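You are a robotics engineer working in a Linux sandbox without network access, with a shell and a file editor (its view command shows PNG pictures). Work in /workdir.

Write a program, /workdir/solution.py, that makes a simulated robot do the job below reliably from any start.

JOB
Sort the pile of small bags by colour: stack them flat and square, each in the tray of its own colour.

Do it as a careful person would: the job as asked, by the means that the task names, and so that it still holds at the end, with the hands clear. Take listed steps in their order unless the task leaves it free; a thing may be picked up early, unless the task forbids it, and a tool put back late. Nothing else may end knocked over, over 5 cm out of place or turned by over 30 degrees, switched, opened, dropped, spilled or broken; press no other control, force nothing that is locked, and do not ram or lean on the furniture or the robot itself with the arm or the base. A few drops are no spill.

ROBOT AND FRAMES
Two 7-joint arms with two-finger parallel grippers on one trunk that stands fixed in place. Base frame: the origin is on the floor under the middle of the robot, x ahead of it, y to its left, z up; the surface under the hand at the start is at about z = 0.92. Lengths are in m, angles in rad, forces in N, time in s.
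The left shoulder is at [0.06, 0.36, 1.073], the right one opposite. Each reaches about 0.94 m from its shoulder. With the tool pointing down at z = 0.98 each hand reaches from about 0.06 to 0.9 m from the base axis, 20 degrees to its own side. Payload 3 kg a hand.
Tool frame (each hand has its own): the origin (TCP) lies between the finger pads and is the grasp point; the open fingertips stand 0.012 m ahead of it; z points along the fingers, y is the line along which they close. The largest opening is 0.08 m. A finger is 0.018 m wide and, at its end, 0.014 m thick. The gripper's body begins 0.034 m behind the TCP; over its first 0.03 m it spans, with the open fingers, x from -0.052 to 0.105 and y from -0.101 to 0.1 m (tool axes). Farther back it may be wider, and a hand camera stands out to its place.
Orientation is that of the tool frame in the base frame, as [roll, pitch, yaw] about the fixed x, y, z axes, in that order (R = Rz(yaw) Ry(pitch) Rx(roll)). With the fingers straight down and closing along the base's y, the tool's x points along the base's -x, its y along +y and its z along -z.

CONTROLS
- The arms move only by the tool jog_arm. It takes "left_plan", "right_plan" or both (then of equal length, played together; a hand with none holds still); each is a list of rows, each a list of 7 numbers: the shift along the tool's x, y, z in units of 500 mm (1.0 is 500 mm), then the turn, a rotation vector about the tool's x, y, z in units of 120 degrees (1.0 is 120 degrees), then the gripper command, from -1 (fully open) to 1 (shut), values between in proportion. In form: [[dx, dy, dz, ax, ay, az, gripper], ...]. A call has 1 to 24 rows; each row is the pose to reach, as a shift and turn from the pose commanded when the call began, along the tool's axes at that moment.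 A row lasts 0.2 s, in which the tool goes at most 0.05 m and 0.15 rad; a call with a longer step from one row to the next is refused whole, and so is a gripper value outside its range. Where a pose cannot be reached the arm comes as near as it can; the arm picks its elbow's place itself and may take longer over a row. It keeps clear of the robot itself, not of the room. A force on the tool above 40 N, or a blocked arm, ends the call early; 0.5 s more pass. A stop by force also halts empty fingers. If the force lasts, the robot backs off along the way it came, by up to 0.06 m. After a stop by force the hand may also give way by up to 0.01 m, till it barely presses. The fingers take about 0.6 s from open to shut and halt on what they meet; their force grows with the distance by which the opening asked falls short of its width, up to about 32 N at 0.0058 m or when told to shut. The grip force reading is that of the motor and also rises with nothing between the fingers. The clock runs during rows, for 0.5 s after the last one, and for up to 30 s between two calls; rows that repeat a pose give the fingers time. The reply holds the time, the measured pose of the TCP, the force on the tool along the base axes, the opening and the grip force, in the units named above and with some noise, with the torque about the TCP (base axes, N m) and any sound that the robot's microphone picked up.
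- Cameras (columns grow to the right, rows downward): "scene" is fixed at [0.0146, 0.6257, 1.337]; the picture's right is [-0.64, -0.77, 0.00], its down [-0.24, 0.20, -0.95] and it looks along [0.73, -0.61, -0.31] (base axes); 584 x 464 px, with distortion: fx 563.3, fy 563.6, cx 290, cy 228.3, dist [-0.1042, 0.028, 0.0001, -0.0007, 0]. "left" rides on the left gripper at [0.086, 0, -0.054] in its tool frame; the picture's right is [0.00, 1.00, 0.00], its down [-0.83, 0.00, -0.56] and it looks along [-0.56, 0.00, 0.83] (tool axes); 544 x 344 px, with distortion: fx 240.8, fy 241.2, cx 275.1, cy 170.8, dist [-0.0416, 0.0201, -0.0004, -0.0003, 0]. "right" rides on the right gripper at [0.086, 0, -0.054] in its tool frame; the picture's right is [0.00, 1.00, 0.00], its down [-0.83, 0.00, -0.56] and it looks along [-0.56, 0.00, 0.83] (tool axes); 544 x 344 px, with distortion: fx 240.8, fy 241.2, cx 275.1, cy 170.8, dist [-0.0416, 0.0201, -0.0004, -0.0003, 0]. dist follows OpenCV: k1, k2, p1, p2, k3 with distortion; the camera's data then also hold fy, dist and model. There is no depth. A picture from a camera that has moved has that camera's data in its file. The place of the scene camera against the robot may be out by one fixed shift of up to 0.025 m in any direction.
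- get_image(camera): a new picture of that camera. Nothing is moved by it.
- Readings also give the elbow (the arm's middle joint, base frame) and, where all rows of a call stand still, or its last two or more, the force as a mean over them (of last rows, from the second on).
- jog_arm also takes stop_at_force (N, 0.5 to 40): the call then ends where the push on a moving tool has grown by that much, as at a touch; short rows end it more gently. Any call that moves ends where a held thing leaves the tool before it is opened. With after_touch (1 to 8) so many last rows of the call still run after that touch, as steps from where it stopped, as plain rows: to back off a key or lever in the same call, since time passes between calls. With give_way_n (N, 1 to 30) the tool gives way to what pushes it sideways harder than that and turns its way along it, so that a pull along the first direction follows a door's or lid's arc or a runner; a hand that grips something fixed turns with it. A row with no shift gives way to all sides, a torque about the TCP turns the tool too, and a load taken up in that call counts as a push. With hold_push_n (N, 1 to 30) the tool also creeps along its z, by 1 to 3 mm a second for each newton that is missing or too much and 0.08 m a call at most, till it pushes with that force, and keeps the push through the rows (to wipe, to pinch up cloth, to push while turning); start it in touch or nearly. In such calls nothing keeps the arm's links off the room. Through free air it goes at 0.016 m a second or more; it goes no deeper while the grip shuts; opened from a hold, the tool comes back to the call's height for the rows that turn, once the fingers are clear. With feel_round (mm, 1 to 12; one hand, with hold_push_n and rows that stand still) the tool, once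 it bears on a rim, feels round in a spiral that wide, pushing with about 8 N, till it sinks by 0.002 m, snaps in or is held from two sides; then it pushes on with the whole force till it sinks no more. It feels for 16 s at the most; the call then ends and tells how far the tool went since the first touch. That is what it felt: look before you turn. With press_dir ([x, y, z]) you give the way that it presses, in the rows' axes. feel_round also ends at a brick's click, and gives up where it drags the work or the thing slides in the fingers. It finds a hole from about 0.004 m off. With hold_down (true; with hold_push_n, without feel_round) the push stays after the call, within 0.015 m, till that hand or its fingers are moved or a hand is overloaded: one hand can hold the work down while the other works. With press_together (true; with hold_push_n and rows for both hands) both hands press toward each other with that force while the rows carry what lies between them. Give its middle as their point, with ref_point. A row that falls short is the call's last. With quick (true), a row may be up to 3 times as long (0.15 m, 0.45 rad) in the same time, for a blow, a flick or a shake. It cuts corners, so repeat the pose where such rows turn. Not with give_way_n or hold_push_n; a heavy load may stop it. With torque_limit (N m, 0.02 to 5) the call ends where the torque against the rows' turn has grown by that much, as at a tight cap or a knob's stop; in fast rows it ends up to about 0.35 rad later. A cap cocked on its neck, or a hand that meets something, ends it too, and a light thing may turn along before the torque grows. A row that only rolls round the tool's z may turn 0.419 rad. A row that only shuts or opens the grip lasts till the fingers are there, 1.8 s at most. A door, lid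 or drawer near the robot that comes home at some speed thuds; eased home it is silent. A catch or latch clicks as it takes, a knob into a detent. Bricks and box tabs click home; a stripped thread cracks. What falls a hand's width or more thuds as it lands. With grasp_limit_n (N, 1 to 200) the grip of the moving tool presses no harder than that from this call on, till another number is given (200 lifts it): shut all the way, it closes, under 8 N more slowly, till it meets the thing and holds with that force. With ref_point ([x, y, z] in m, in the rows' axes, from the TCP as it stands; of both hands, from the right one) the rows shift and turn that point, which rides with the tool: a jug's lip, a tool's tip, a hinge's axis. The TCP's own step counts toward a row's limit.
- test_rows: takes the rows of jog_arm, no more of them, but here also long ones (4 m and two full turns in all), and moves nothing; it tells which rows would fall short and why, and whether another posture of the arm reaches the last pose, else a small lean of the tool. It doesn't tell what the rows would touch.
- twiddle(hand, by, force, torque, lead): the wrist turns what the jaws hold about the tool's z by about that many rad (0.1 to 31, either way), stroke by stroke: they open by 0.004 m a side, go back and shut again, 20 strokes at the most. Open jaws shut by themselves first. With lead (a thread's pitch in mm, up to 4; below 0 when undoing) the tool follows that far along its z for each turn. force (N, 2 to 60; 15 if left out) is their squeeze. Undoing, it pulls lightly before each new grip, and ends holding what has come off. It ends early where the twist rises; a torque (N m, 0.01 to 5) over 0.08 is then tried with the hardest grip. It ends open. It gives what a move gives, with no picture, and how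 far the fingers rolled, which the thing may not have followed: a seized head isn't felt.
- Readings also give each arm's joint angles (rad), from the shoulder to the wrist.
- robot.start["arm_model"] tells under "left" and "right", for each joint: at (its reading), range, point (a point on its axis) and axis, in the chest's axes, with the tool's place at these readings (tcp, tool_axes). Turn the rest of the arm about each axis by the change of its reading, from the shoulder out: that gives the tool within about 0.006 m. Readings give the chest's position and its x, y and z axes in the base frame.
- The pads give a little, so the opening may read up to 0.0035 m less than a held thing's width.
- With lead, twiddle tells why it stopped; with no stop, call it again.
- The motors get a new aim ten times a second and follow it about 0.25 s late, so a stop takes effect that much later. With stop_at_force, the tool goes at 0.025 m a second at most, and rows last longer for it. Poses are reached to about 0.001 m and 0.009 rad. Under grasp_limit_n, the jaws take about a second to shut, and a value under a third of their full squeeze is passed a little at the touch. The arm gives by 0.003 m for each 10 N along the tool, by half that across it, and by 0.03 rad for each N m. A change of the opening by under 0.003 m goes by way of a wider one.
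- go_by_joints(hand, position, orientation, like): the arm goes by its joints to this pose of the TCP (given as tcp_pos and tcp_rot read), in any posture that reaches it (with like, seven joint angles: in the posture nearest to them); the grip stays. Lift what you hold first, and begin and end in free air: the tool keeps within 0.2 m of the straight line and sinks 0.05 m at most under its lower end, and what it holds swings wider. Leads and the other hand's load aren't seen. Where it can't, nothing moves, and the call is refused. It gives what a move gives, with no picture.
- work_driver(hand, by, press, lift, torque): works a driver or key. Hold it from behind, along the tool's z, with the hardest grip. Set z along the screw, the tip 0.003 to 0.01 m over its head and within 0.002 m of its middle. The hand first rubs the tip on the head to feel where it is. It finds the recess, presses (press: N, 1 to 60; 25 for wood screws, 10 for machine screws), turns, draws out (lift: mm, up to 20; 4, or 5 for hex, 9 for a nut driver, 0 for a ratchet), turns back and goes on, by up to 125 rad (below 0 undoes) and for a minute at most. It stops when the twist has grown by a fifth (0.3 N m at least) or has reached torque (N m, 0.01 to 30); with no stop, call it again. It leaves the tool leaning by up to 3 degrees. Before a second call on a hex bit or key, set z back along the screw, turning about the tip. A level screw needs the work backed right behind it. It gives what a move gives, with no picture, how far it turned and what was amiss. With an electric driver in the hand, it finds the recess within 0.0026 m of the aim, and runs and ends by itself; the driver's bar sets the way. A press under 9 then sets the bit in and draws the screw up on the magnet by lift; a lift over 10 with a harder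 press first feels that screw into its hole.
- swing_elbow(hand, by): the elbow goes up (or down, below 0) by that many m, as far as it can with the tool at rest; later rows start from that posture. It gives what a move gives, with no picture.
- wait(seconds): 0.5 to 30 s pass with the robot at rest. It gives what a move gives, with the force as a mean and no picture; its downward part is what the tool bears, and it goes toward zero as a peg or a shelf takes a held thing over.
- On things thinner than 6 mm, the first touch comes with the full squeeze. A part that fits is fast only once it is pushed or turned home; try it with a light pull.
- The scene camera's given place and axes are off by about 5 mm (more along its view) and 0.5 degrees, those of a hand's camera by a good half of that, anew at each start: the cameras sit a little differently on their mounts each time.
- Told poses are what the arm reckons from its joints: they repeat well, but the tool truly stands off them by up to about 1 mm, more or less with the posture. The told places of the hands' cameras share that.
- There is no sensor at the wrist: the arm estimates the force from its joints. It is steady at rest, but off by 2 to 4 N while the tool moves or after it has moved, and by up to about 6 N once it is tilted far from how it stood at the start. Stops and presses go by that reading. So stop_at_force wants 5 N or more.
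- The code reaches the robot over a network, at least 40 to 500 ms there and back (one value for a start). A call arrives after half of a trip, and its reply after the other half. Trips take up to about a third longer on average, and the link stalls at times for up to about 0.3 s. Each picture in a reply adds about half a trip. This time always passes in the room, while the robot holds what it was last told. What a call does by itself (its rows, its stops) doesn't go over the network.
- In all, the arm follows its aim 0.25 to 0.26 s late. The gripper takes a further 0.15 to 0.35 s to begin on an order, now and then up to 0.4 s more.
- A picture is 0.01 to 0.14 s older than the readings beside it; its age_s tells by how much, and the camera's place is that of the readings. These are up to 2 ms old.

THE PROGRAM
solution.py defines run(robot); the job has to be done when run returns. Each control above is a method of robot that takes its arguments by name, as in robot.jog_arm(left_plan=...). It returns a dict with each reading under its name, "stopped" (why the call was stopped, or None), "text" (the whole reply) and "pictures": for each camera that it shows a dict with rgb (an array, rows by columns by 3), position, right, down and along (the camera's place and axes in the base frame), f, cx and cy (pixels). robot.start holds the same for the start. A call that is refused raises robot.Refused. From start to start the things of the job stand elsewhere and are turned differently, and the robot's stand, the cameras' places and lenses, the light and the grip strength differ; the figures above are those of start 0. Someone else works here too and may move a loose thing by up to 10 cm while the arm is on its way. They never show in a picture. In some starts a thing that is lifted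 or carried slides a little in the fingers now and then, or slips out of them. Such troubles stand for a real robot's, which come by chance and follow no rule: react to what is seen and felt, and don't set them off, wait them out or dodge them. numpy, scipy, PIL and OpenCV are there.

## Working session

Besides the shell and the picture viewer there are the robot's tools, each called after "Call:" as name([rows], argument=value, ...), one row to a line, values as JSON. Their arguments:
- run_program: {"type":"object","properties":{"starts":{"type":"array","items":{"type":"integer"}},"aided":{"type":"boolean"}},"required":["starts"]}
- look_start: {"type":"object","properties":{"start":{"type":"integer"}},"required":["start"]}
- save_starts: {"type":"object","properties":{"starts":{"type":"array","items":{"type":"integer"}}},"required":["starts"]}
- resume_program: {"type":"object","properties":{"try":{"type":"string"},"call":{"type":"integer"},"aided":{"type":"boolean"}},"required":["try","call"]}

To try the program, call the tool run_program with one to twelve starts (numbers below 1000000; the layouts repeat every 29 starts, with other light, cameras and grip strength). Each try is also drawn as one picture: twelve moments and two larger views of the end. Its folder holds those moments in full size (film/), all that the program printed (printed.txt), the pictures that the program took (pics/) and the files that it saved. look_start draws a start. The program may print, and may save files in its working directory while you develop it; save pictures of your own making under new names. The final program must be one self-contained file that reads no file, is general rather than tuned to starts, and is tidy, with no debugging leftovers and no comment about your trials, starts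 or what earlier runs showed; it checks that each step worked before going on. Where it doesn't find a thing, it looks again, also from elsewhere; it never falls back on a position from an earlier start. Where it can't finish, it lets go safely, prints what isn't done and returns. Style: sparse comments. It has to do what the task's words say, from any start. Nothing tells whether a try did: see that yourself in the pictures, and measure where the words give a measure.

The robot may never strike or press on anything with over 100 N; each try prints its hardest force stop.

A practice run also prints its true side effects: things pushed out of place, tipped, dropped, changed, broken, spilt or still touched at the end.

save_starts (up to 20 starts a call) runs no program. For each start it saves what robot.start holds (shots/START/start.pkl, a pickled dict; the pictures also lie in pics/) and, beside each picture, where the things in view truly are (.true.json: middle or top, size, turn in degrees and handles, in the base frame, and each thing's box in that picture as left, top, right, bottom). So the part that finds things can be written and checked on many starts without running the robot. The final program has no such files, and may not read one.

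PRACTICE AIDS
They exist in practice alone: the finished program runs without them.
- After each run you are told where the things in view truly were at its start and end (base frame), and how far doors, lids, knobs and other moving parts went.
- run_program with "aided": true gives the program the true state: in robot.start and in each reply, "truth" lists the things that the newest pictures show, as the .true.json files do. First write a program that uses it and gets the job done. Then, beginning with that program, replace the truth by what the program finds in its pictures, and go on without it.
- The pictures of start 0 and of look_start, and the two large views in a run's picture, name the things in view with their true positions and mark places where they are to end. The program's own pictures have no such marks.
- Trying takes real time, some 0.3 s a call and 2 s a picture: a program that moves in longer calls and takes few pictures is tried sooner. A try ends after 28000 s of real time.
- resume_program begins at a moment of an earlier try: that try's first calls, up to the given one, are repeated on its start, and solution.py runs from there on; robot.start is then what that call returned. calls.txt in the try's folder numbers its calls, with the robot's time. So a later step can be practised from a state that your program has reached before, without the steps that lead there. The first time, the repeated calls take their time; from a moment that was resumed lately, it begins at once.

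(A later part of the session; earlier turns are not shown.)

Call:
run_program(starts=[279,268,288,286,281,284])

```text
start 279: the program ran to its end; ended at 499 s after 192 calls; force stops 0; side effects: none; picture: runs/040_start279/film.png
truly, at the start (base frame, m): small blue bag middle [0.548, 0.22, 0.951], its own corners [[0.468, 0.326, 0.95], [0.421, 0.183, 0.95], [0.611, 0.12, 0.95], [0.658, 0.263, 0.95]], 100% lying open; small blue bag middle [0.55, 0.23, 0.957], its own corners [[0.472, 0.336, 0.957], [0.422, 0.195, 0.956], [0.611, 0.129, 0.956], [0.66, 0.271, 0.956]], 100% lying open; small blue bag middle [0.545, 0.218, 0.959], its own corners [[0.474, 0.33, 0.959], [0.415, 0.191, 0.958], [0.6, 0.114, 0.958], [0.658, 0.252, 0.958]], 100% lying open; small blue bag middle [0.548, 0.218, 0.967], its own corners [[0.475, 0.329, 0.967], [0.419, 0.19, 0.966], [0.604, 0.115, 0.966], [0.66, 0.254, 0.966]], 100% lying open; small red bag middle [0.55, 0.233, 0.953], its own corners [[0.463, 0.334, 0.952], [0.425, 0.189, 0.952], [0.618, 0.137, 0.952], [0.657, 0.282, 0.952]], 100% lying open; small red bag middle [0.552, 0.228, 0.961], its own corners [[0.474, 0.335, 0.961], [0.424, 0.193, 0.96], [0.613, 0.128, 0.96], [0.663, 0.269, 0.96]], 100% lying open; small red bag middle [0.552, 0.231, 0.965], its own corners [[0.474, 0.338, 0.964], [0.424, 0.196, 0.965], [0.613, 0.13, 0.964], [0.663, 0.271, 0.964]], 100% lying open; small red bag middle [0.546, 0.219, 0.971], its own corners [[0.475, 0.331, 0.971], [0.415, 0.193, 0.971], [0.599, 0.114, 0.97], [0.659, 0.251, 0.97]], 100% lying open; small green bag middle [0.546, 0.222, 0.955], its own corners [[0.459, 0.322, 0.954], [0.421, 0.177, 0.954], [0.614, 0.126, 0.954], [0.652, 0.271, 0.954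]], 100% lying open; small green bag middle [0.548, 0.218, 0.963], its own corners [[0.46, 0.318, 0.963], [0.423, 0.173, 0.962], [0.617, 0.123, 0.962], [0.654, 0.268, 0.962]], 100% lying open; small green bag middle [0.554, 0.227, 0.969], its own corners [[0.482, 0.339, 0.969], [0.424, 0.201, 0.969], [0.608, 0.123, 0.968], [0.666, 0.261, 0.968]], 100% lying open; blue tray middle [0.827, 0.126, 0.928], turned -90.0 degrees; red tray middle [0.828, -0.074, 0.928], turned -91.0 degrees; green tray middle [0.827, 0.313, 0.928], turned -90.0 degrees; flask cup middle [0.7, -0.23, 1.152], turned -70.0 degrees; flat brown box middle [0.541, 0.227, 0.935], turned -109.0 degrees
truly, at the end (base frame, m): small blue bag middle [0.838, 0.126, 0.931], its own corners [[0.728, 0.201, 0.931], [0.729, 0.051, 0.931], [0.929, 0.052, 0.931], [0.928, 0.202, 0.931]], 100% lying open; small blue bag middle [0.836, 0.127, 0.929], its own corners [[0.726, 0.201, 0.929], [0.727, 0.052, 0.929], [0.927, 0.053, 0.929], [0.926, 0.203, 0.929]], 100% lying open; small blue bag middle [0.835, 0.126, 0.927], its own corners [[0.725, 0.2, 0.927], [0.726, 0.05, 0.927], [0.926, 0.051, 0.927], [0.925, 0.201, 0.927]], 100% lying open; small red bag middle [0.84, -0.074, 0.931], its own corners [[0.733, 0.004, 0.931], [0.729, -0.146, 0.931], [0.929, -0.151, 0.931], [0.933, -0.001, 0.931]], 100% lying open; small red bag middle [0.838, -0.076, 0.929], its own corners [[0.731, 0.002, 0.929], [0.726, -0.147, 0.929], [0.926, -0.154, 0.929], [0.931, -0.004, 0.929]], 100% lying open; small red bag middle [0.839, -0.074, 0.927], its own corners [[0.73, 0.001, 0.927], [0.729, -0.149, 0.927], [0.929, -0.15, 0.927], [0.93, 0.0, 0.927]], 100% lying open; small red bag middle [0.841, -0.073, 0.925], its own corners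 [[0.732, 0.002, 0.925], [0.731, -0.148, 0.925], [0.931, -0.149, 0.925], [0.932, 0.001, 0.925]], 100% lying open; small green bag middle [0.835, 0.313, 0.929], its own corners [[0.726, 0.388, 0.929], [0.726, 0.238, 0.929], [0.926, 0.239, 0.929], [0.926, 0.388, 0.929]], 100% lying open; small green bag middle [0.836, 0.313, 0.927], its own corners [[0.727, 0.388, 0.927], [0.726, 0.238, 0.927], [0.926, 0.238, 0.927], [0.927, 0.388, 0.927]], 100% lying open; small green bag middle [0.835, 0.313, 0.925], its own corners [[0.725, 0.388, 0.925], [0.726, 0.238, 0.925], [0.926, 0.239, 0.925], [0.925, 0.389, 0.925]], 100% lying open; blue tray middle [0.827, 0.126, 0.928], turned -90.0 degrees; red tray middle [0.828, -0.074, 0.928], turned -91.0 degrees; green tray middle [0.827, 0.313, 0.928], turned -90.0 degrees; red memory card middle [0.564, 0.505, 0.944], turned -90.0 degrees; orange battery middle [0.614, 0.505, 0.952], turned -90.0 degrees; blue parts block middle [0.59, 0.505, 0.93], turned -90.0 degrees

start 268: the program ran to its end; ended at 514 s after 185 calls; force stops 0; side effects: none; picture: runs/040_start268/film.png
truly, at the start (base frame, m): small blue bag middle [0.558, 0.245, 0.951], its own corners [[0.449, 0.321, 0.95], [0.448, 0.171, 0.95], [0.648, 0.169, 0.95], [0.649, 0.319, 0.95]], 100% lying open; small blue bag middle [0.557, 0.255, 0.957], its own corners [[0.45, 0.332, 0.957], [0.446, 0.182, 0.956], [0.646, 0.177, 0.956], [0.65, 0.327, 0.956]], 100% lying open; small blue bag middle [0.556, 0.242, 0.959], its own corners [[0.454, 0.326, 0.959], [0.44, 0.177, 0.958], [0.639, 0.159, 0.958], [0.653, 0.308, 0.958]], 100% lying open; small blue bag middle [0.559, 0.243, 0.967], its own corners [[0.455, 0.326, 0.967], [0.444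, 0.176, 0.966], [0.643, 0.162, 0.966], [0.655, 0.311, 0.966]], 100% lying open; small red bag middle [0.556, 0.258, 0.953], its own corners [[0.443, 0.327, 0.952], [0.45, 0.178, 0.952], [0.649, 0.187, 0.952], [0.642, 0.337, 0.952]], 100% lying open; small red bag middle [0.56, 0.254, 0.961], its own corners [[0.452, 0.332, 0.961], [0.448, 0.182, 0.96], [0.648, 0.176, 0.96], [0.652, 0.326, 0.96]], 100% lying open; small red bag middle [0.559, 0.256, 0.965], its own corners [[0.452, 0.334, 0.964], [0.447, 0.185, 0.965], [0.647, 0.178, 0.964], [0.652, 0.328, 0.964]], 100% lying open; small red bag middle [0.556, 0.242, 0.971], its own corners [[0.455, 0.328, 0.971], [0.44, 0.179, 0.971], [0.639, 0.159, 0.97], [0.654, 0.308, 0.97]], 100% lying open; small green bag middle [0.555, 0.246, 0.955], its own corners [[0.442, 0.315, 0.954], [0.45, 0.165, 0.954], [0.649, 0.175, 0.954], [0.642, 0.325, 0.954]], 100% lying open; small green bag middle [0.558, 0.242, 0.963], its own corners [[0.445, 0.311, 0.963], [0.453, 0.162, 0.962], [0.653, 0.173, 0.962], [0.645, 0.322, 0.962]], 100% lying open; small green bag middle [0.561, 0.253, 0.969], its own corners [[0.459, 0.338, 0.969], [0.445, 0.189, 0.969], [0.644, 0.17, 0.968], [0.658, 0.319, 0.968]], 100% lying open; blue tray middle [0.827, 0.126, 0.928], turned -90.0 degrees; red tray middle [0.841, -0.071, 0.928], turned -88.0 degrees; green tray middle [0.827, 0.313, 0.928], turned -90.0 degrees; flask cup middle [0.7, -0.23, 1.152], turned -70.0 degrees; flat brown box middle [0.549, 0.249, 0.935], turned -92.0 degrees
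truly, at the end (base frame, m): small blue bag middle [0.835, 0.127, 0.931], its own corners [[0.725, 0.201, 0.931], [0.727, 0.051, 0.931], [0.927, 0.053, 0.931], [0.925, 0.203, 0.931]], 100% lying open; small blue bag middle [0.835, 0.127, 0.929], its own corners [[0.725, 0.201, 0.929], [0.726, 0.052, 0.929], [0.926, 0.053, 0.929], [0.925, 0.203, 0.929]], 100% lying open; small blue bag middle [0.836, 0.126, 0.927], its own corners [[0.726, 0.2, 0.927], [0.727, 0.05, 0.927], [0.927, 0.052, 0.927], [0.926, 0.202, 0.927]], 100% lying open; small blue bag middle [0.836, 0.128, 0.925], its own corners [[0.725, 0.201, 0.925], [0.727, 0.052, 0.925], [0.927, 0.054, 0.925], [0.925, 0.203, 0.925]], 100% lying open; small red bag middle [0.852, -0.07, 0.931], its own corners [[0.74, 0.002, 0.931], [0.745, -0.148, 0.931], [0.945, -0.142, 0.931], [0.94, 0.008, 0.931]], 100% lying open; small red bag middle [0.853, -0.07, 0.929], its own corners [[0.74, 0.001, 0.929], [0.746, -0.149, 0.929], [0.946, -0.141, 0.929], [0.94, 0.009, 0.929]], 100% lying open; small red bag middle [0.852, -0.068, 0.927], its own corners [[0.74, 0.004, 0.927], [0.745, -0.146, 0.927], [0.944, -0.14, 0.927], [0.94, 0.01, 0.927]], 100% lying open; small red bag middle [0.851, -0.069, 0.925], its own corners [[0.738, 0.0, 0.925], [0.746, -0.15, 0.925], [0.946, -0.139, 0.925], [0.938, 0.011, 0.925]], 100% lying open; small green bag middle [0.835, 0.312, 0.929], its own corners [[0.726, 0.388, 0.929], [0.725, 0.238, 0.929], [0.925, 0.236, 0.929], [0.926, 0.386, 0.929]], 100% lying open; small green bag middle [0.835, 0.313, 0.927], its own corners [[0.726, 0.388, 0.927], [0.726, 0.238, 0.927], [0.926, 0.238, 0.927], [0.926, 0.388, 0.927]], 100% lying open; small green bag middle [0.836, 0.312, 0.925], its own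 corners [[0.727, 0.387, 0.925], [0.727, 0.237, 0.925], [0.927, 0.237, 0.925], [0.927, 0.387, 0.925]], 100% lying open; blue tray middle [0.827, 0.126, 0.928], turned -90.0 degrees; red tray middle [0.841, -0.071, 0.928], turned -88.0 degrees; green tray middle [0.827, 0.313, 0.928], turned -90.0 degrees; red memory card middle [0.564, 0.505, 0.944], turned -90.0 degrees; orange battery middle [0.614, 0.505, 0.952], turned -90.0 degrees
truly, parts that move: stationery drawer slides from 0 (shut) to 250 (open) mm: 0 at the start, 0 to 0 on the way, 0 at the end

start 288: the program ran to its end; ended at 469 s after 181 calls; force stops 0; side effects: none; picture: runs/040_start288/film.png
truly, at the start (base frame, m): small blue bag middle [0.52, 0.117, 0.951], its own corners [[0.465, 0.238, 0.95], [0.387, 0.11, 0.95], [0.558, 0.006, 0.95], [0.636, 0.134, 0.95]], 100% lying open; small blue bag middle [0.524, 0.126, 0.957], its own corners [[0.471, 0.248, 0.957], [0.391, 0.121, 0.956], [0.561, 0.015, 0.956], [0.64, 0.141, 0.956]], 100% lying open; small blue bag middle [0.516, 0.116, 0.959], its own corners [[0.472, 0.241, 0.959], [0.384, 0.119, 0.958], [0.546, 0.002, 0.958], [0.634, 0.123, 0.958]], 100% lying open; small blue bag middle [0.519, 0.116, 0.967], its own corners [[0.473, 0.24, 0.967], [0.387, 0.117, 0.966], [0.551, 0.002, 0.966], [0.637, 0.125, 0.966]], 100% lying open; small red bag middle [0.524, 0.13, 0.953], its own corners [[0.463, 0.247, 0.952], [0.392, 0.115, 0.952], [0.569, 0.021, 0.952], [0.639, 0.153, 0.952]], 100% lying open; small red bag middle [0.526, 0.124, 0.961], its own corners [[0.473, 0.246, 0.961], [0.393, 0.119, 0.96], [0.562, 0.013, 0.96], [0.642, 0.14, 0.96]], 100% lying open; small red bag middle [0.526, 0.127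, 0.965], its own corners [[0.474, 0.249, 0.964], [0.393, 0.122, 0.965], [0.562, 0.015, 0.964], [0.643, 0.141, 0.964]], 100% lying open; small red bag middle [0.517, 0.116, 0.971], its own corners [[0.473, 0.242, 0.971], [0.384, 0.121, 0.971], [0.545, 0.002, 0.97], [0.634, 0.123, 0.97]], 100% lying open; small green bag middle [0.517, 0.12, 0.955], its own corners [[0.456, 0.237, 0.954], [0.386, 0.104, 0.954], [0.563, 0.011, 0.954], [0.632, 0.144, 0.954]], 100% lying open; small green bag middle [0.519, 0.115, 0.963], its own corners [[0.456, 0.232, 0.963], [0.387, 0.099, 0.962], [0.564, 0.007, 0.962], [0.634, 0.14, 0.962]], 100% lying open; small green bag middle [0.527, 0.123, 0.969], its own corners [[0.482, 0.248, 0.969], [0.394, 0.127, 0.969], [0.556, 0.009, 0.968], [0.644, 0.13, 0.968]], 100% lying open; blue tray middle [0.777, 0.026, 0.928], turned -90.0 degrees; red tray middle [0.777, -0.161, 0.928], turned -90.0 degrees; green tray middle [0.777, 0.213, 0.928], turned -90.0 degrees; flask cup middle [0.65, -0.33, 1.152], turned -70.0 degrees; vacuum flask middle [0.65, -0.33, 1.046], turned -70.0 degrees
truly, at the end (base frame, m): small blue bag middle [0.788, 0.025, 0.931], its own corners [[0.678, 0.1, 0.931], [0.678, -0.05, 0.931], [0.878, -0.05, 0.931], [0.878, 0.1, 0.931]], 100% lying open; small blue bag middle [0.786, 0.028, 0.929], its own corners [[0.676, 0.102, 0.929], [0.678, -0.048, 0.929], [0.878, -0.046, 0.929], [0.876, 0.104, 0.929]], 100% lying open; small blue bag middle [0.785, 0.027, 0.927], its own corners [[0.676, 0.101, 0.927], [0.676, -0.049, 0.927], [0.876, -0.048, 0.927], [0.876, 0.102, 0.927]], 100% lying open; small blue bag middle [0.786, 0.028, 0.925], its own corners [[0.676, 0.102, 0.925], [0.678, -0.048, 0.925], [0.878,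 -0.046, 0.925], [0.876, 0.104, 0.925]], 100% lying open; small red bag middle [0.786, -0.162, 0.931], its own corners [[0.677, -0.086, 0.931], [0.676, -0.236, 0.931], [0.876, -0.237, 0.931], [0.877, -0.087, 0.931]], 100% lying open; small red bag middle [0.787, -0.162, 0.929], its own corners [[0.677, -0.087, 0.929], [0.677, -0.236, 0.929], [0.877, -0.237, 0.929], [0.877, -0.087, 0.929]], 100% lying open; small red bag middle [0.786, -0.161, 0.927], its own corners [[0.678, -0.085, 0.927], [0.677, -0.235, 0.927], [0.877, -0.237, 0.927], [0.878, -0.087, 0.927]], 100% lying open; small red bag middle [0.788, -0.16, 0.925], its own corners [[0.679, -0.085, 0.925], [0.679, -0.235, 0.925], [0.879, -0.235, 0.925], [0.879, -0.085, 0.925]], 100% lying open; small green bag middle [0.785, 0.213, 0.929], its own corners [[0.676, 0.288, 0.929], [0.676, 0.138, 0.929], [0.876, 0.138, 0.929], [0.876, 0.288, 0.929]], 100% lying open; small green bag middle [0.785, 0.212, 0.927], its own corners [[0.676, 0.288, 0.927], [0.675, 0.138, 0.927], [0.875, 0.137, 0.927], [0.876, 0.287, 0.927]], 100% lying open; small green bag middle [0.786, 0.213, 0.925], its own corners [[0.676, 0.288, 0.925], [0.677, 0.138, 0.925], [0.877, 0.138, 0.925], [0.876, 0.288, 0.925]], 100% lying open; blue tray middle [0.777, 0.026, 0.928], turned -90.0 degrees; red tray middle [0.777, -0.161, 0.928], turned -90.0 degrees; green tray middle [0.777, 0.213, 0.928], turned -90.0 degrees; flask cup middle [0.65, -0.33, 1.152], turned -70.0 degrees; red memory card middle [0.514, 0.405, 0.944], turned -90.0 degrees
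truly, parts that move: stationery drawer slides from 0 (shut) to 250 (open) mm: 0 at the start, 0 to 0 on the way, 0 at the end

start 286: the program ran to its end; ended at 436 s after 187 calls; force stops 0; side effects: none; picture: runs/040_start286/film.png
truly, at the start (base frame, m): small blue bag middle [0.54, 0.025, 0.957], its own corners [[0.407, 0.023, 0.957], [0.494, -0.1, 0.956], [0.657, 0.016, 0.956], [0.57, 0.138, 0.956]], 100% lying open; small blue bag middle [0.546, 0.014, 0.959], its own corners [[0.414, 0.02, 0.959], [0.492, -0.107, 0.958], [0.663, -0.003, 0.958], [0.584, 0.125, 0.958]], 100% lying open; small blue bag middle [0.548, 0.016, 0.967], its own corners [[0.415, 0.021, 0.967], [0.496, -0.106, 0.966], [0.664, 0.002, 0.966], [0.584, 0.128, 0.966]], 100% lying open; small red bag middle [0.536, 0.026, 0.953], its own corners [[0.404, 0.015, 0.952], [0.5, -0.101, 0.952], [0.654, 0.026, 0.952], [0.559, 0.142, 0.952]], 100% lying open; small red bag middle [0.542, 0.026, 0.961], its own corners [[0.409, 0.024, 0.961], [0.496, -0.099, 0.96], [0.659, 0.017, 0.96], [0.573, 0.139, 0.96]], 100% lying open; small red bag middle [0.54, 0.027, 0.965], its own corners [[0.407, 0.026, 0.964], [0.493, -0.097, 0.965], [0.657, 0.017, 0.964], [0.571, 0.14, 0.964]], 100% lying open; small red bag middle [0.546, 0.014, 0.971], its own corners [[0.414, 0.022, 0.971], [0.491, -0.106, 0.971], [0.662, -0.003, 0.97], [0.585, 0.125, 0.97]], 100% lying open; small green bag middle [0.543, 0.016, 0.955], its own corners [[0.411, 0.004, 0.954], [0.507, -0.111, 0.954], [0.661, 0.016, 0.954], [0.565, 0.132, 0.954]], 100% lying open; small green bag middle [0.548, 0.016, 0.963], its own corners [[0.416, 0.003, 0.963], [0.512, -0.112, 0.962], [0.665, 0.016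, 0.962], [0.569, 0.131, 0.962]], 100% lying open; small green bag middle [0.544, 0.026, 0.969], its own corners [[0.411, 0.033, 0.969], [0.489, -0.095, 0.969], [0.66, 0.009, 0.968], [0.582, 0.137, 0.968]], 100% lying open; blue tray middle [0.827, 0.026, 0.928], turned -90.0 degrees; red tray middle [0.826, -0.171, 0.928], turned -91.0 degrees; green tray middle [0.827, 0.213, 0.928], turned -90.0 degrees; flask cup middle [0.7, -0.33, 1.152], turned -70.0 degrees; red memory card middle [0.564, 0.405, 0.944], turned -90.0 degrees; flat brown box middle [0.536, 0.015, 0.935], turned -55.0 degrees
truly, at the end (base frame, m): small blue bag middle [0.839, 0.028, 0.931], its own corners [[0.729, 0.102, 0.931], [0.73, -0.048, 0.931], [0.93, -0.046, 0.931], [0.929, 0.104, 0.931]], 100% lying open; small blue bag middle [0.837, 0.028, 0.929], its own corners [[0.727, 0.102, 0.929], [0.729, -0.048, 0.929], [0.929, -0.046, 0.929], [0.927, 0.104, 0.929]], 100% lying open; small blue bag middle [0.837, 0.03, 0.927], its own corners [[0.725, 0.101, 0.927], [0.73, -0.049, 0.927], [0.93, -0.042, 0.927], [0.925, 0.108, 0.927]], 100% lying open; small blue bag middle [0.837, 0.028, 0.925], its own corners [[0.727, 0.101, 0.925], [0.729, -0.049, 0.925], [0.929, -0.046, 0.925], [0.927, 0.104, 0.925]], 100% lying open; small red bag middle [0.834, -0.17, 0.931], its own corners [[0.725, -0.094, 0.931], [0.724, -0.244, 0.931], [0.924, -0.246, 0.931], [0.925, -0.096, 0.931]], 100% lying open; small red bag middle [0.835, -0.169, 0.929], its own corners [[0.726, -0.094, 0.929], [0.725, -0.244, 0.929], [0.925, -0.245, 0.929], [0.926, -0.095, 0.929]], 100% lying open; small red bag middle [0.834, -0.17, 0.927], its own corners [[0.724, -0.095, 0.927], [0.724, -0.245, 0.927], [0.924, -0.246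, 0.927], [0.924, -0.096, 0.927]], 100% lying open; small red bag middle [0.835, -0.171, 0.925], its own corners [[0.726, -0.095, 0.925], [0.724, -0.244, 0.925], [0.924, -0.247, 0.925], [0.926, -0.097, 0.925]], 100% lying open; small green bag middle [0.839, 0.215, 0.929], its own corners [[0.728, 0.289, 0.929], [0.73, 0.139, 0.929], [0.93, 0.141, 0.929], [0.928, 0.291, 0.929]], 100% lying open; small green bag middle [0.837, 0.212, 0.927], its own corners [[0.728, 0.289, 0.927], [0.726, 0.139, 0.927], [0.926, 0.136, 0.927], [0.928, 0.286, 0.927]], 100% lying open; small green bag middle [0.838, 0.212, 0.925], its own corners [[0.729, 0.288, 0.925], [0.728, 0.138, 0.925], [0.928, 0.137, 0.925], [0.929, 0.286, 0.925]], 100% lying open; blue tray middle [0.827, 0.026, 0.928], turned -90.0 degrees; red tray middle [0.826, -0.171, 0.928], turned -91.0 degrees; green tray middle [0.827, 0.213, 0.928], turned -90.0 degrees; flask cup middle [0.7, -0.33, 1.152], turned -70.0 degrees; red memory card middle [0.564, 0.405, 0.944], turned -90.0 degrees
truly, parts that move: cleaning drawer slides from 0 (shut) to 250 (open) mm: 0 at the start, 0 to 0 on the way, 0 at the end

start 281: the program ran to its end; ended at 459 s after 188 calls; force stops 0; side effects: none; picture: runs/040_start281/film.png
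truly, at the start (base frame, m): small blue bag middle [0.533, 0.058, 0.951], its own corners [[0.424, 0.134, 0.95], [0.423, -0.016, 0.95], [0.623, -0.018, 0.95], [0.624, 0.132, 0.95]], 100% lying open; small blue bag middle [0.532, 0.068, 0.957], its own corners [[0.424, 0.145, 0.957], [0.421, -0.004, 0.956], [0.621, -0.009, 0.956], [0.624, 0.141, 0.956]], 100% lying open; small blue bag middle [0.531, 0.055, 0.959], its own corners [[0.429, 0.14, 0.959], [0.415, -0.01, 0.958], [0.615, -0.027, 0.958], [0.628, 0.122, 0.958]], 100% lying open; small blue bag middle [0.534, 0.057, 0.967], its own corners [[0.43, 0.139, 0.967], [0.419, -0.01, 0.966], [0.619, -0.025, 0.966], [0.629, 0.125, 0.966]], 100% lying open; small red bag middle [0.53, 0.071, 0.953], its own corners [[0.417, 0.141, 0.952], [0.425, -0.009, 0.952], [0.625, 0.001, 0.952], [0.617, 0.151, 0.952]], 100% lying open; small red bag middle [0.535, 0.067, 0.961], its own corners [[0.427, 0.145, 0.961], [0.423, -0.005, 0.96], [0.623, -0.01, 0.96], [0.627, 0.14, 0.96]], 100% lying open; small red bag middle [0.534, 0.07, 0.965], its own corners [[0.426, 0.148, 0.964], [0.422, -0.002, 0.965], [0.622, -0.008, 0.964], [0.626, 0.142, 0.964]], 100% lying open; small red bag middle [0.531, 0.056, 0.971], its own corners [[0.43, 0.141, 0.971], [0.415, -0.008, 0.971], [0.614, -0.028, 0.97], [0.629, 0.122, 0.97]], 100% lying open; small green bag middle [0.53, 0.059, 0.955], its own corners [[0.417, 0.128, 0.954], [0.425, -0.022, 0.954], [0.624, -0.011, 0.954], [0.616, 0.139, 0.954]], 100% lying open; small green bag middle [0.533, 0.056, 0.963], its own corners [[0.42, 0.124, 0.963], [0.428, -0.025, 0.962], [0.628, -0.014, 0.962], [0.619, 0.136, 0.962]], 100% lying open; small green bag middle [0.536, 0.067, 0.969], its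 own corners [[0.434, 0.151, 0.969], [0.42, 0.002, 0.969], [0.62, -0.016, 0.968], [0.633, 0.133, 0.968]], 100% lying open; blue tray middle [0.827, 0.026, 0.928], turned -90.0 degrees; red tray middle [0.827, -0.161, 0.928], turned -90.0 degrees; green tray middle [0.827, 0.213, 0.928], turned -90.0 degrees; flask cup middle [0.7, -0.33, 1.152], turned -70.0 degrees; vacuum flask middle [0.7, -0.33, 1.046], turned -70.0 degrees
truly, at the end (base frame, m): small blue bag middle [0.836, 0.027, 0.931], its own corners [[0.727, 0.102, 0.931], [0.727, -0.048, 0.931], [0.927, -0.048, 0.931], [0.927, 0.101, 0.931]], 100% lying open; small blue bag middle [0.837, 0.026, 0.929], its own corners [[0.727, 0.1, 0.929], [0.728, -0.05, 0.929], [0.928, -0.049, 0.929], [0.927, 0.101, 0.929]], 100% lying open; small blue bag middle [0.836, 0.028, 0.927], its own corners [[0.726, 0.102, 0.927], [0.727, -0.048, 0.927], [0.927, -0.047, 0.927], [0.926, 0.103, 0.927]], 100% lying open; small blue bag middle [0.836, 0.027, 0.925], its own corners [[0.726, 0.101, 0.925], [0.727, -0.049, 0.925], [0.927, -0.047, 0.925], [0.926, 0.102, 0.925]], 100% lying open; small red bag middle [0.835, -0.16, 0.931], its own corners [[0.726, -0.085, 0.931], [0.726, -0.235, 0.931], [0.926, -0.235, 0.931], [0.926, -0.085, 0.931]], 100% lying open; small red bag middle [0.835, -0.161, 0.929], its own corners [[0.726, -0.085, 0.929], [0.725, -0.235, 0.929], [0.925, -0.236, 0.929], [0.926, -0.087, 0.929]], 100% lying open; small red bag middle [0.836, -0.161, 0.927], its own corners [[0.726, -0.087, 0.927], [0.727, -0.237, 0.927], [0.927, -0.236, 0.927], [0.926, -0.086, 0.927]], 100% lying open; small red bag middle [0.839, -0.162, 0.925], its own corners [[0.73, -0.086, 0.925], [0.729, -0.236, 0.925], [0.929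, -0.237, 0.925], [0.93, -0.087, 0.925]], 100% lying open; small green bag middle [0.835, 0.212, 0.929], its own corners [[0.725, 0.286, 0.929], [0.726, 0.137, 0.929], [0.926, 0.137, 0.929], [0.925, 0.287, 0.929]], 100% lying open; small green bag middle [0.835, 0.213, 0.927], its own corners [[0.725, 0.287, 0.927], [0.725, 0.137, 0.927], [0.925, 0.138, 0.927], [0.925, 0.288, 0.927]], 100% lying open; blue tray middle [0.827, 0.026, 0.928], turned -90.0 degrees; red tray middle [0.827, -0.161, 0.928], turned -90.0 degrees; green tray middle [0.827, 0.213, 0.928], turned -90.0 degrees; flask cup middle [0.7, -0.33, 1.152], turned -70.0 degrees; red memory card middle [0.564, 0.405, 0.944], turned -90.0 degrees; grey lid middle [0.56, 0.495, 0.931], turned -90.0 degrees
truly, parts that move: stationery drawer slides from 0 (shut) to 250 (open) mm: 0 at the start, 0 to 0 on the way, 0 at the end

start 284: the program ran to its end; ended at 480 s after 203 calls; force stops 0; side effects: none; picture: runs/040_start284/film.png
truly, at the start (base frame, m): small blue bag middle [0.558, 0.17, 0.951], its own corners [[0.425, 0.166, 0.95], [0.513, 0.045, 0.95], [0.675, 0.163, 0.95], [0.587, 0.284, 0.95]], 100% lying open; small blue bag middle [0.551, 0.177, 0.957], its own corners [[0.418, 0.176, 0.957], [0.505, 0.053, 0.956], [0.668, 0.168, 0.956], [0.582, 0.291, 0.956]], 100% lying open; small blue bag middle [0.558, 0.166, 0.959], its own corners [[0.425, 0.173, 0.959], [0.503, 0.045, 0.958], [0.674, 0.15, 0.958], [0.596, 0.278, 0.958]], 100% lying open; small blue bag middle [0.559, 0.169, 0.967], its own corners [[0.426, 0.174, 0.967], [0.507, 0.047, 0.966], [0.676, 0.154, 0.966], [0.595, 0.281, 0.966]], 100% lying open; small red bag middle [0.548, 0.179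, 0.953], its own corners [[0.416, 0.167, 0.952], [0.511, 0.051, 0.952], [0.665, 0.178, 0.952], [0.57, 0.294, 0.952]], 100% lying open; small red bag middle [0.553, 0.178, 0.961], its own corners [[0.421, 0.176, 0.961], [0.507, 0.054, 0.96], [0.671, 0.169, 0.96], [0.584, 0.292, 0.96]], 100% lying open; small red bag middle [0.551, 0.18, 0.965], its own corners [[0.419, 0.178, 0.964], [0.504, 0.055, 0.965], [0.668, 0.17, 0.964], [0.583, 0.293, 0.964]], 100% lying open; small red bag middle [0.557, 0.167, 0.971], its own corners [[0.425, 0.175, 0.971], [0.502, 0.047, 0.971], [0.674, 0.149, 0.97], [0.597, 0.278, 0.97]], 100% lying open; small green bag middle [0.555, 0.169, 0.955], its own corners [[0.422, 0.157, 0.954], [0.518, 0.041, 0.954], [0.672, 0.169, 0.954], [0.577, 0.284, 0.954]], 100% lying open; small green bag middle [0.559, 0.168, 0.963], its own corners [[0.427, 0.156, 0.963], [0.523, 0.041, 0.962], [0.677, 0.169, 0.962], [0.581, 0.284, 0.962]], 100% lying open; small green bag middle [0.555, 0.179, 0.969], its own corners [[0.423, 0.186, 0.969], [0.501, 0.058, 0.969], [0.671, 0.162, 0.968], [0.593, 0.29, 0.968]], 100% lying open; blue tray middle [0.827, 0.126, 0.928], turned -90.0 degrees; red tray middle [0.827, -0.061, 0.928], turned -90.0 degrees; green tray middle [0.827, 0.313, 0.928], turned -90.0 degrees; flask cup middle [0.7, -0.23, 1.152], turned -70.0 degrees; vacuum flask middle [0.7, -0.23, 1.046], turned -70.0 degrees
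truly, at the end (base frame, m): small blue bag middle [0.837, 0.128, 0.931], its own corners [[0.725, 0.2, 0.931], [0.729, 0.05, 0.931], [0.929, 0.056, 0.931], [0.925, 0.205, 0.931]], 100% lying open; small blue bag middle [0.837, 0.128, 0.929], its own corners [[0.726, 0.2, 0.929], [0.729, 0.051, 0.929], [0.929, 0.055, 0.929], [0.926, 0.205, 0.929]], 100% lying open; small blue bag middle [0.837, 0.128, 0.927], its own corners [[0.727, 0.201, 0.927], [0.729, 0.051, 0.927], [0.929, 0.055, 0.927], [0.927, 0.204, 0.927]], 100% lying open; small blue bag middle [0.838, 0.127, 0.925], its own corners [[0.727, 0.2, 0.925], [0.73, 0.05, 0.925], [0.93, 0.054, 0.925], [0.927, 0.204, 0.925]], 100% lying open; small red bag middle [0.836, -0.061, 0.931], its own corners [[0.726, 0.013, 0.931], [0.728, -0.137, 0.931], [0.928, -0.134, 0.931], [0.926, 0.015, 0.931]], 100% lying open; small red bag middle [0.836, -0.06, 0.929], its own corners [[0.726, 0.014, 0.929], [0.727, -0.136, 0.929], [0.927, -0.134, 0.929], [0.926, 0.016, 0.929]], 100% lying open; small red bag middle [0.837, -0.06, 0.927], its own corners [[0.727, 0.014, 0.927], [0.728, -0.136, 0.927], [0.928, -0.135, 0.927], [0.927, 0.015, 0.927]], 100% lying open; small red bag middle [0.837, -0.061, 0.925], its own corners [[0.729, 0.015, 0.925], [0.727, -0.135, 0.925], [0.927, -0.137, 0.925], [0.929, 0.013, 0.925]], 100% lying open; small green bag middle [0.836, 0.315, 0.929], its own corners [[0.725, 0.388, 0.929], [0.728, 0.238, 0.929], [0.928, 0.242, 0.929], [0.925, 0.392, 0.929]], 100% lying open; small green bag middle [0.837, 0.315, 0.927], its own corners [[0.726, 0.388, 0.927], [0.728, 0.238, 0.927], [0.928, 0.241, 0.927], [0.926, 0.391, 0.927]], 100% lying open; small green bag middle [0.835, 0.311, 0.925], its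 own corners [[0.726, 0.386, 0.925], [0.726, 0.236, 0.925], [0.926, 0.236, 0.925], [0.926, 0.386, 0.925]], 100% lying open; blue tray middle [0.827, 0.126, 0.928], turned -90.0 degrees; red tray middle [0.827, -0.061, 0.928], turned -90.0 degrees; green tray middle [0.827, 0.313, 0.928], turned -90.0 degrees; red memory card middle [0.564, 0.505, 0.944], turned -90.0 degrees; orange battery middle [0.614, 0.505, 0.952], turned -90.0 degrees
```

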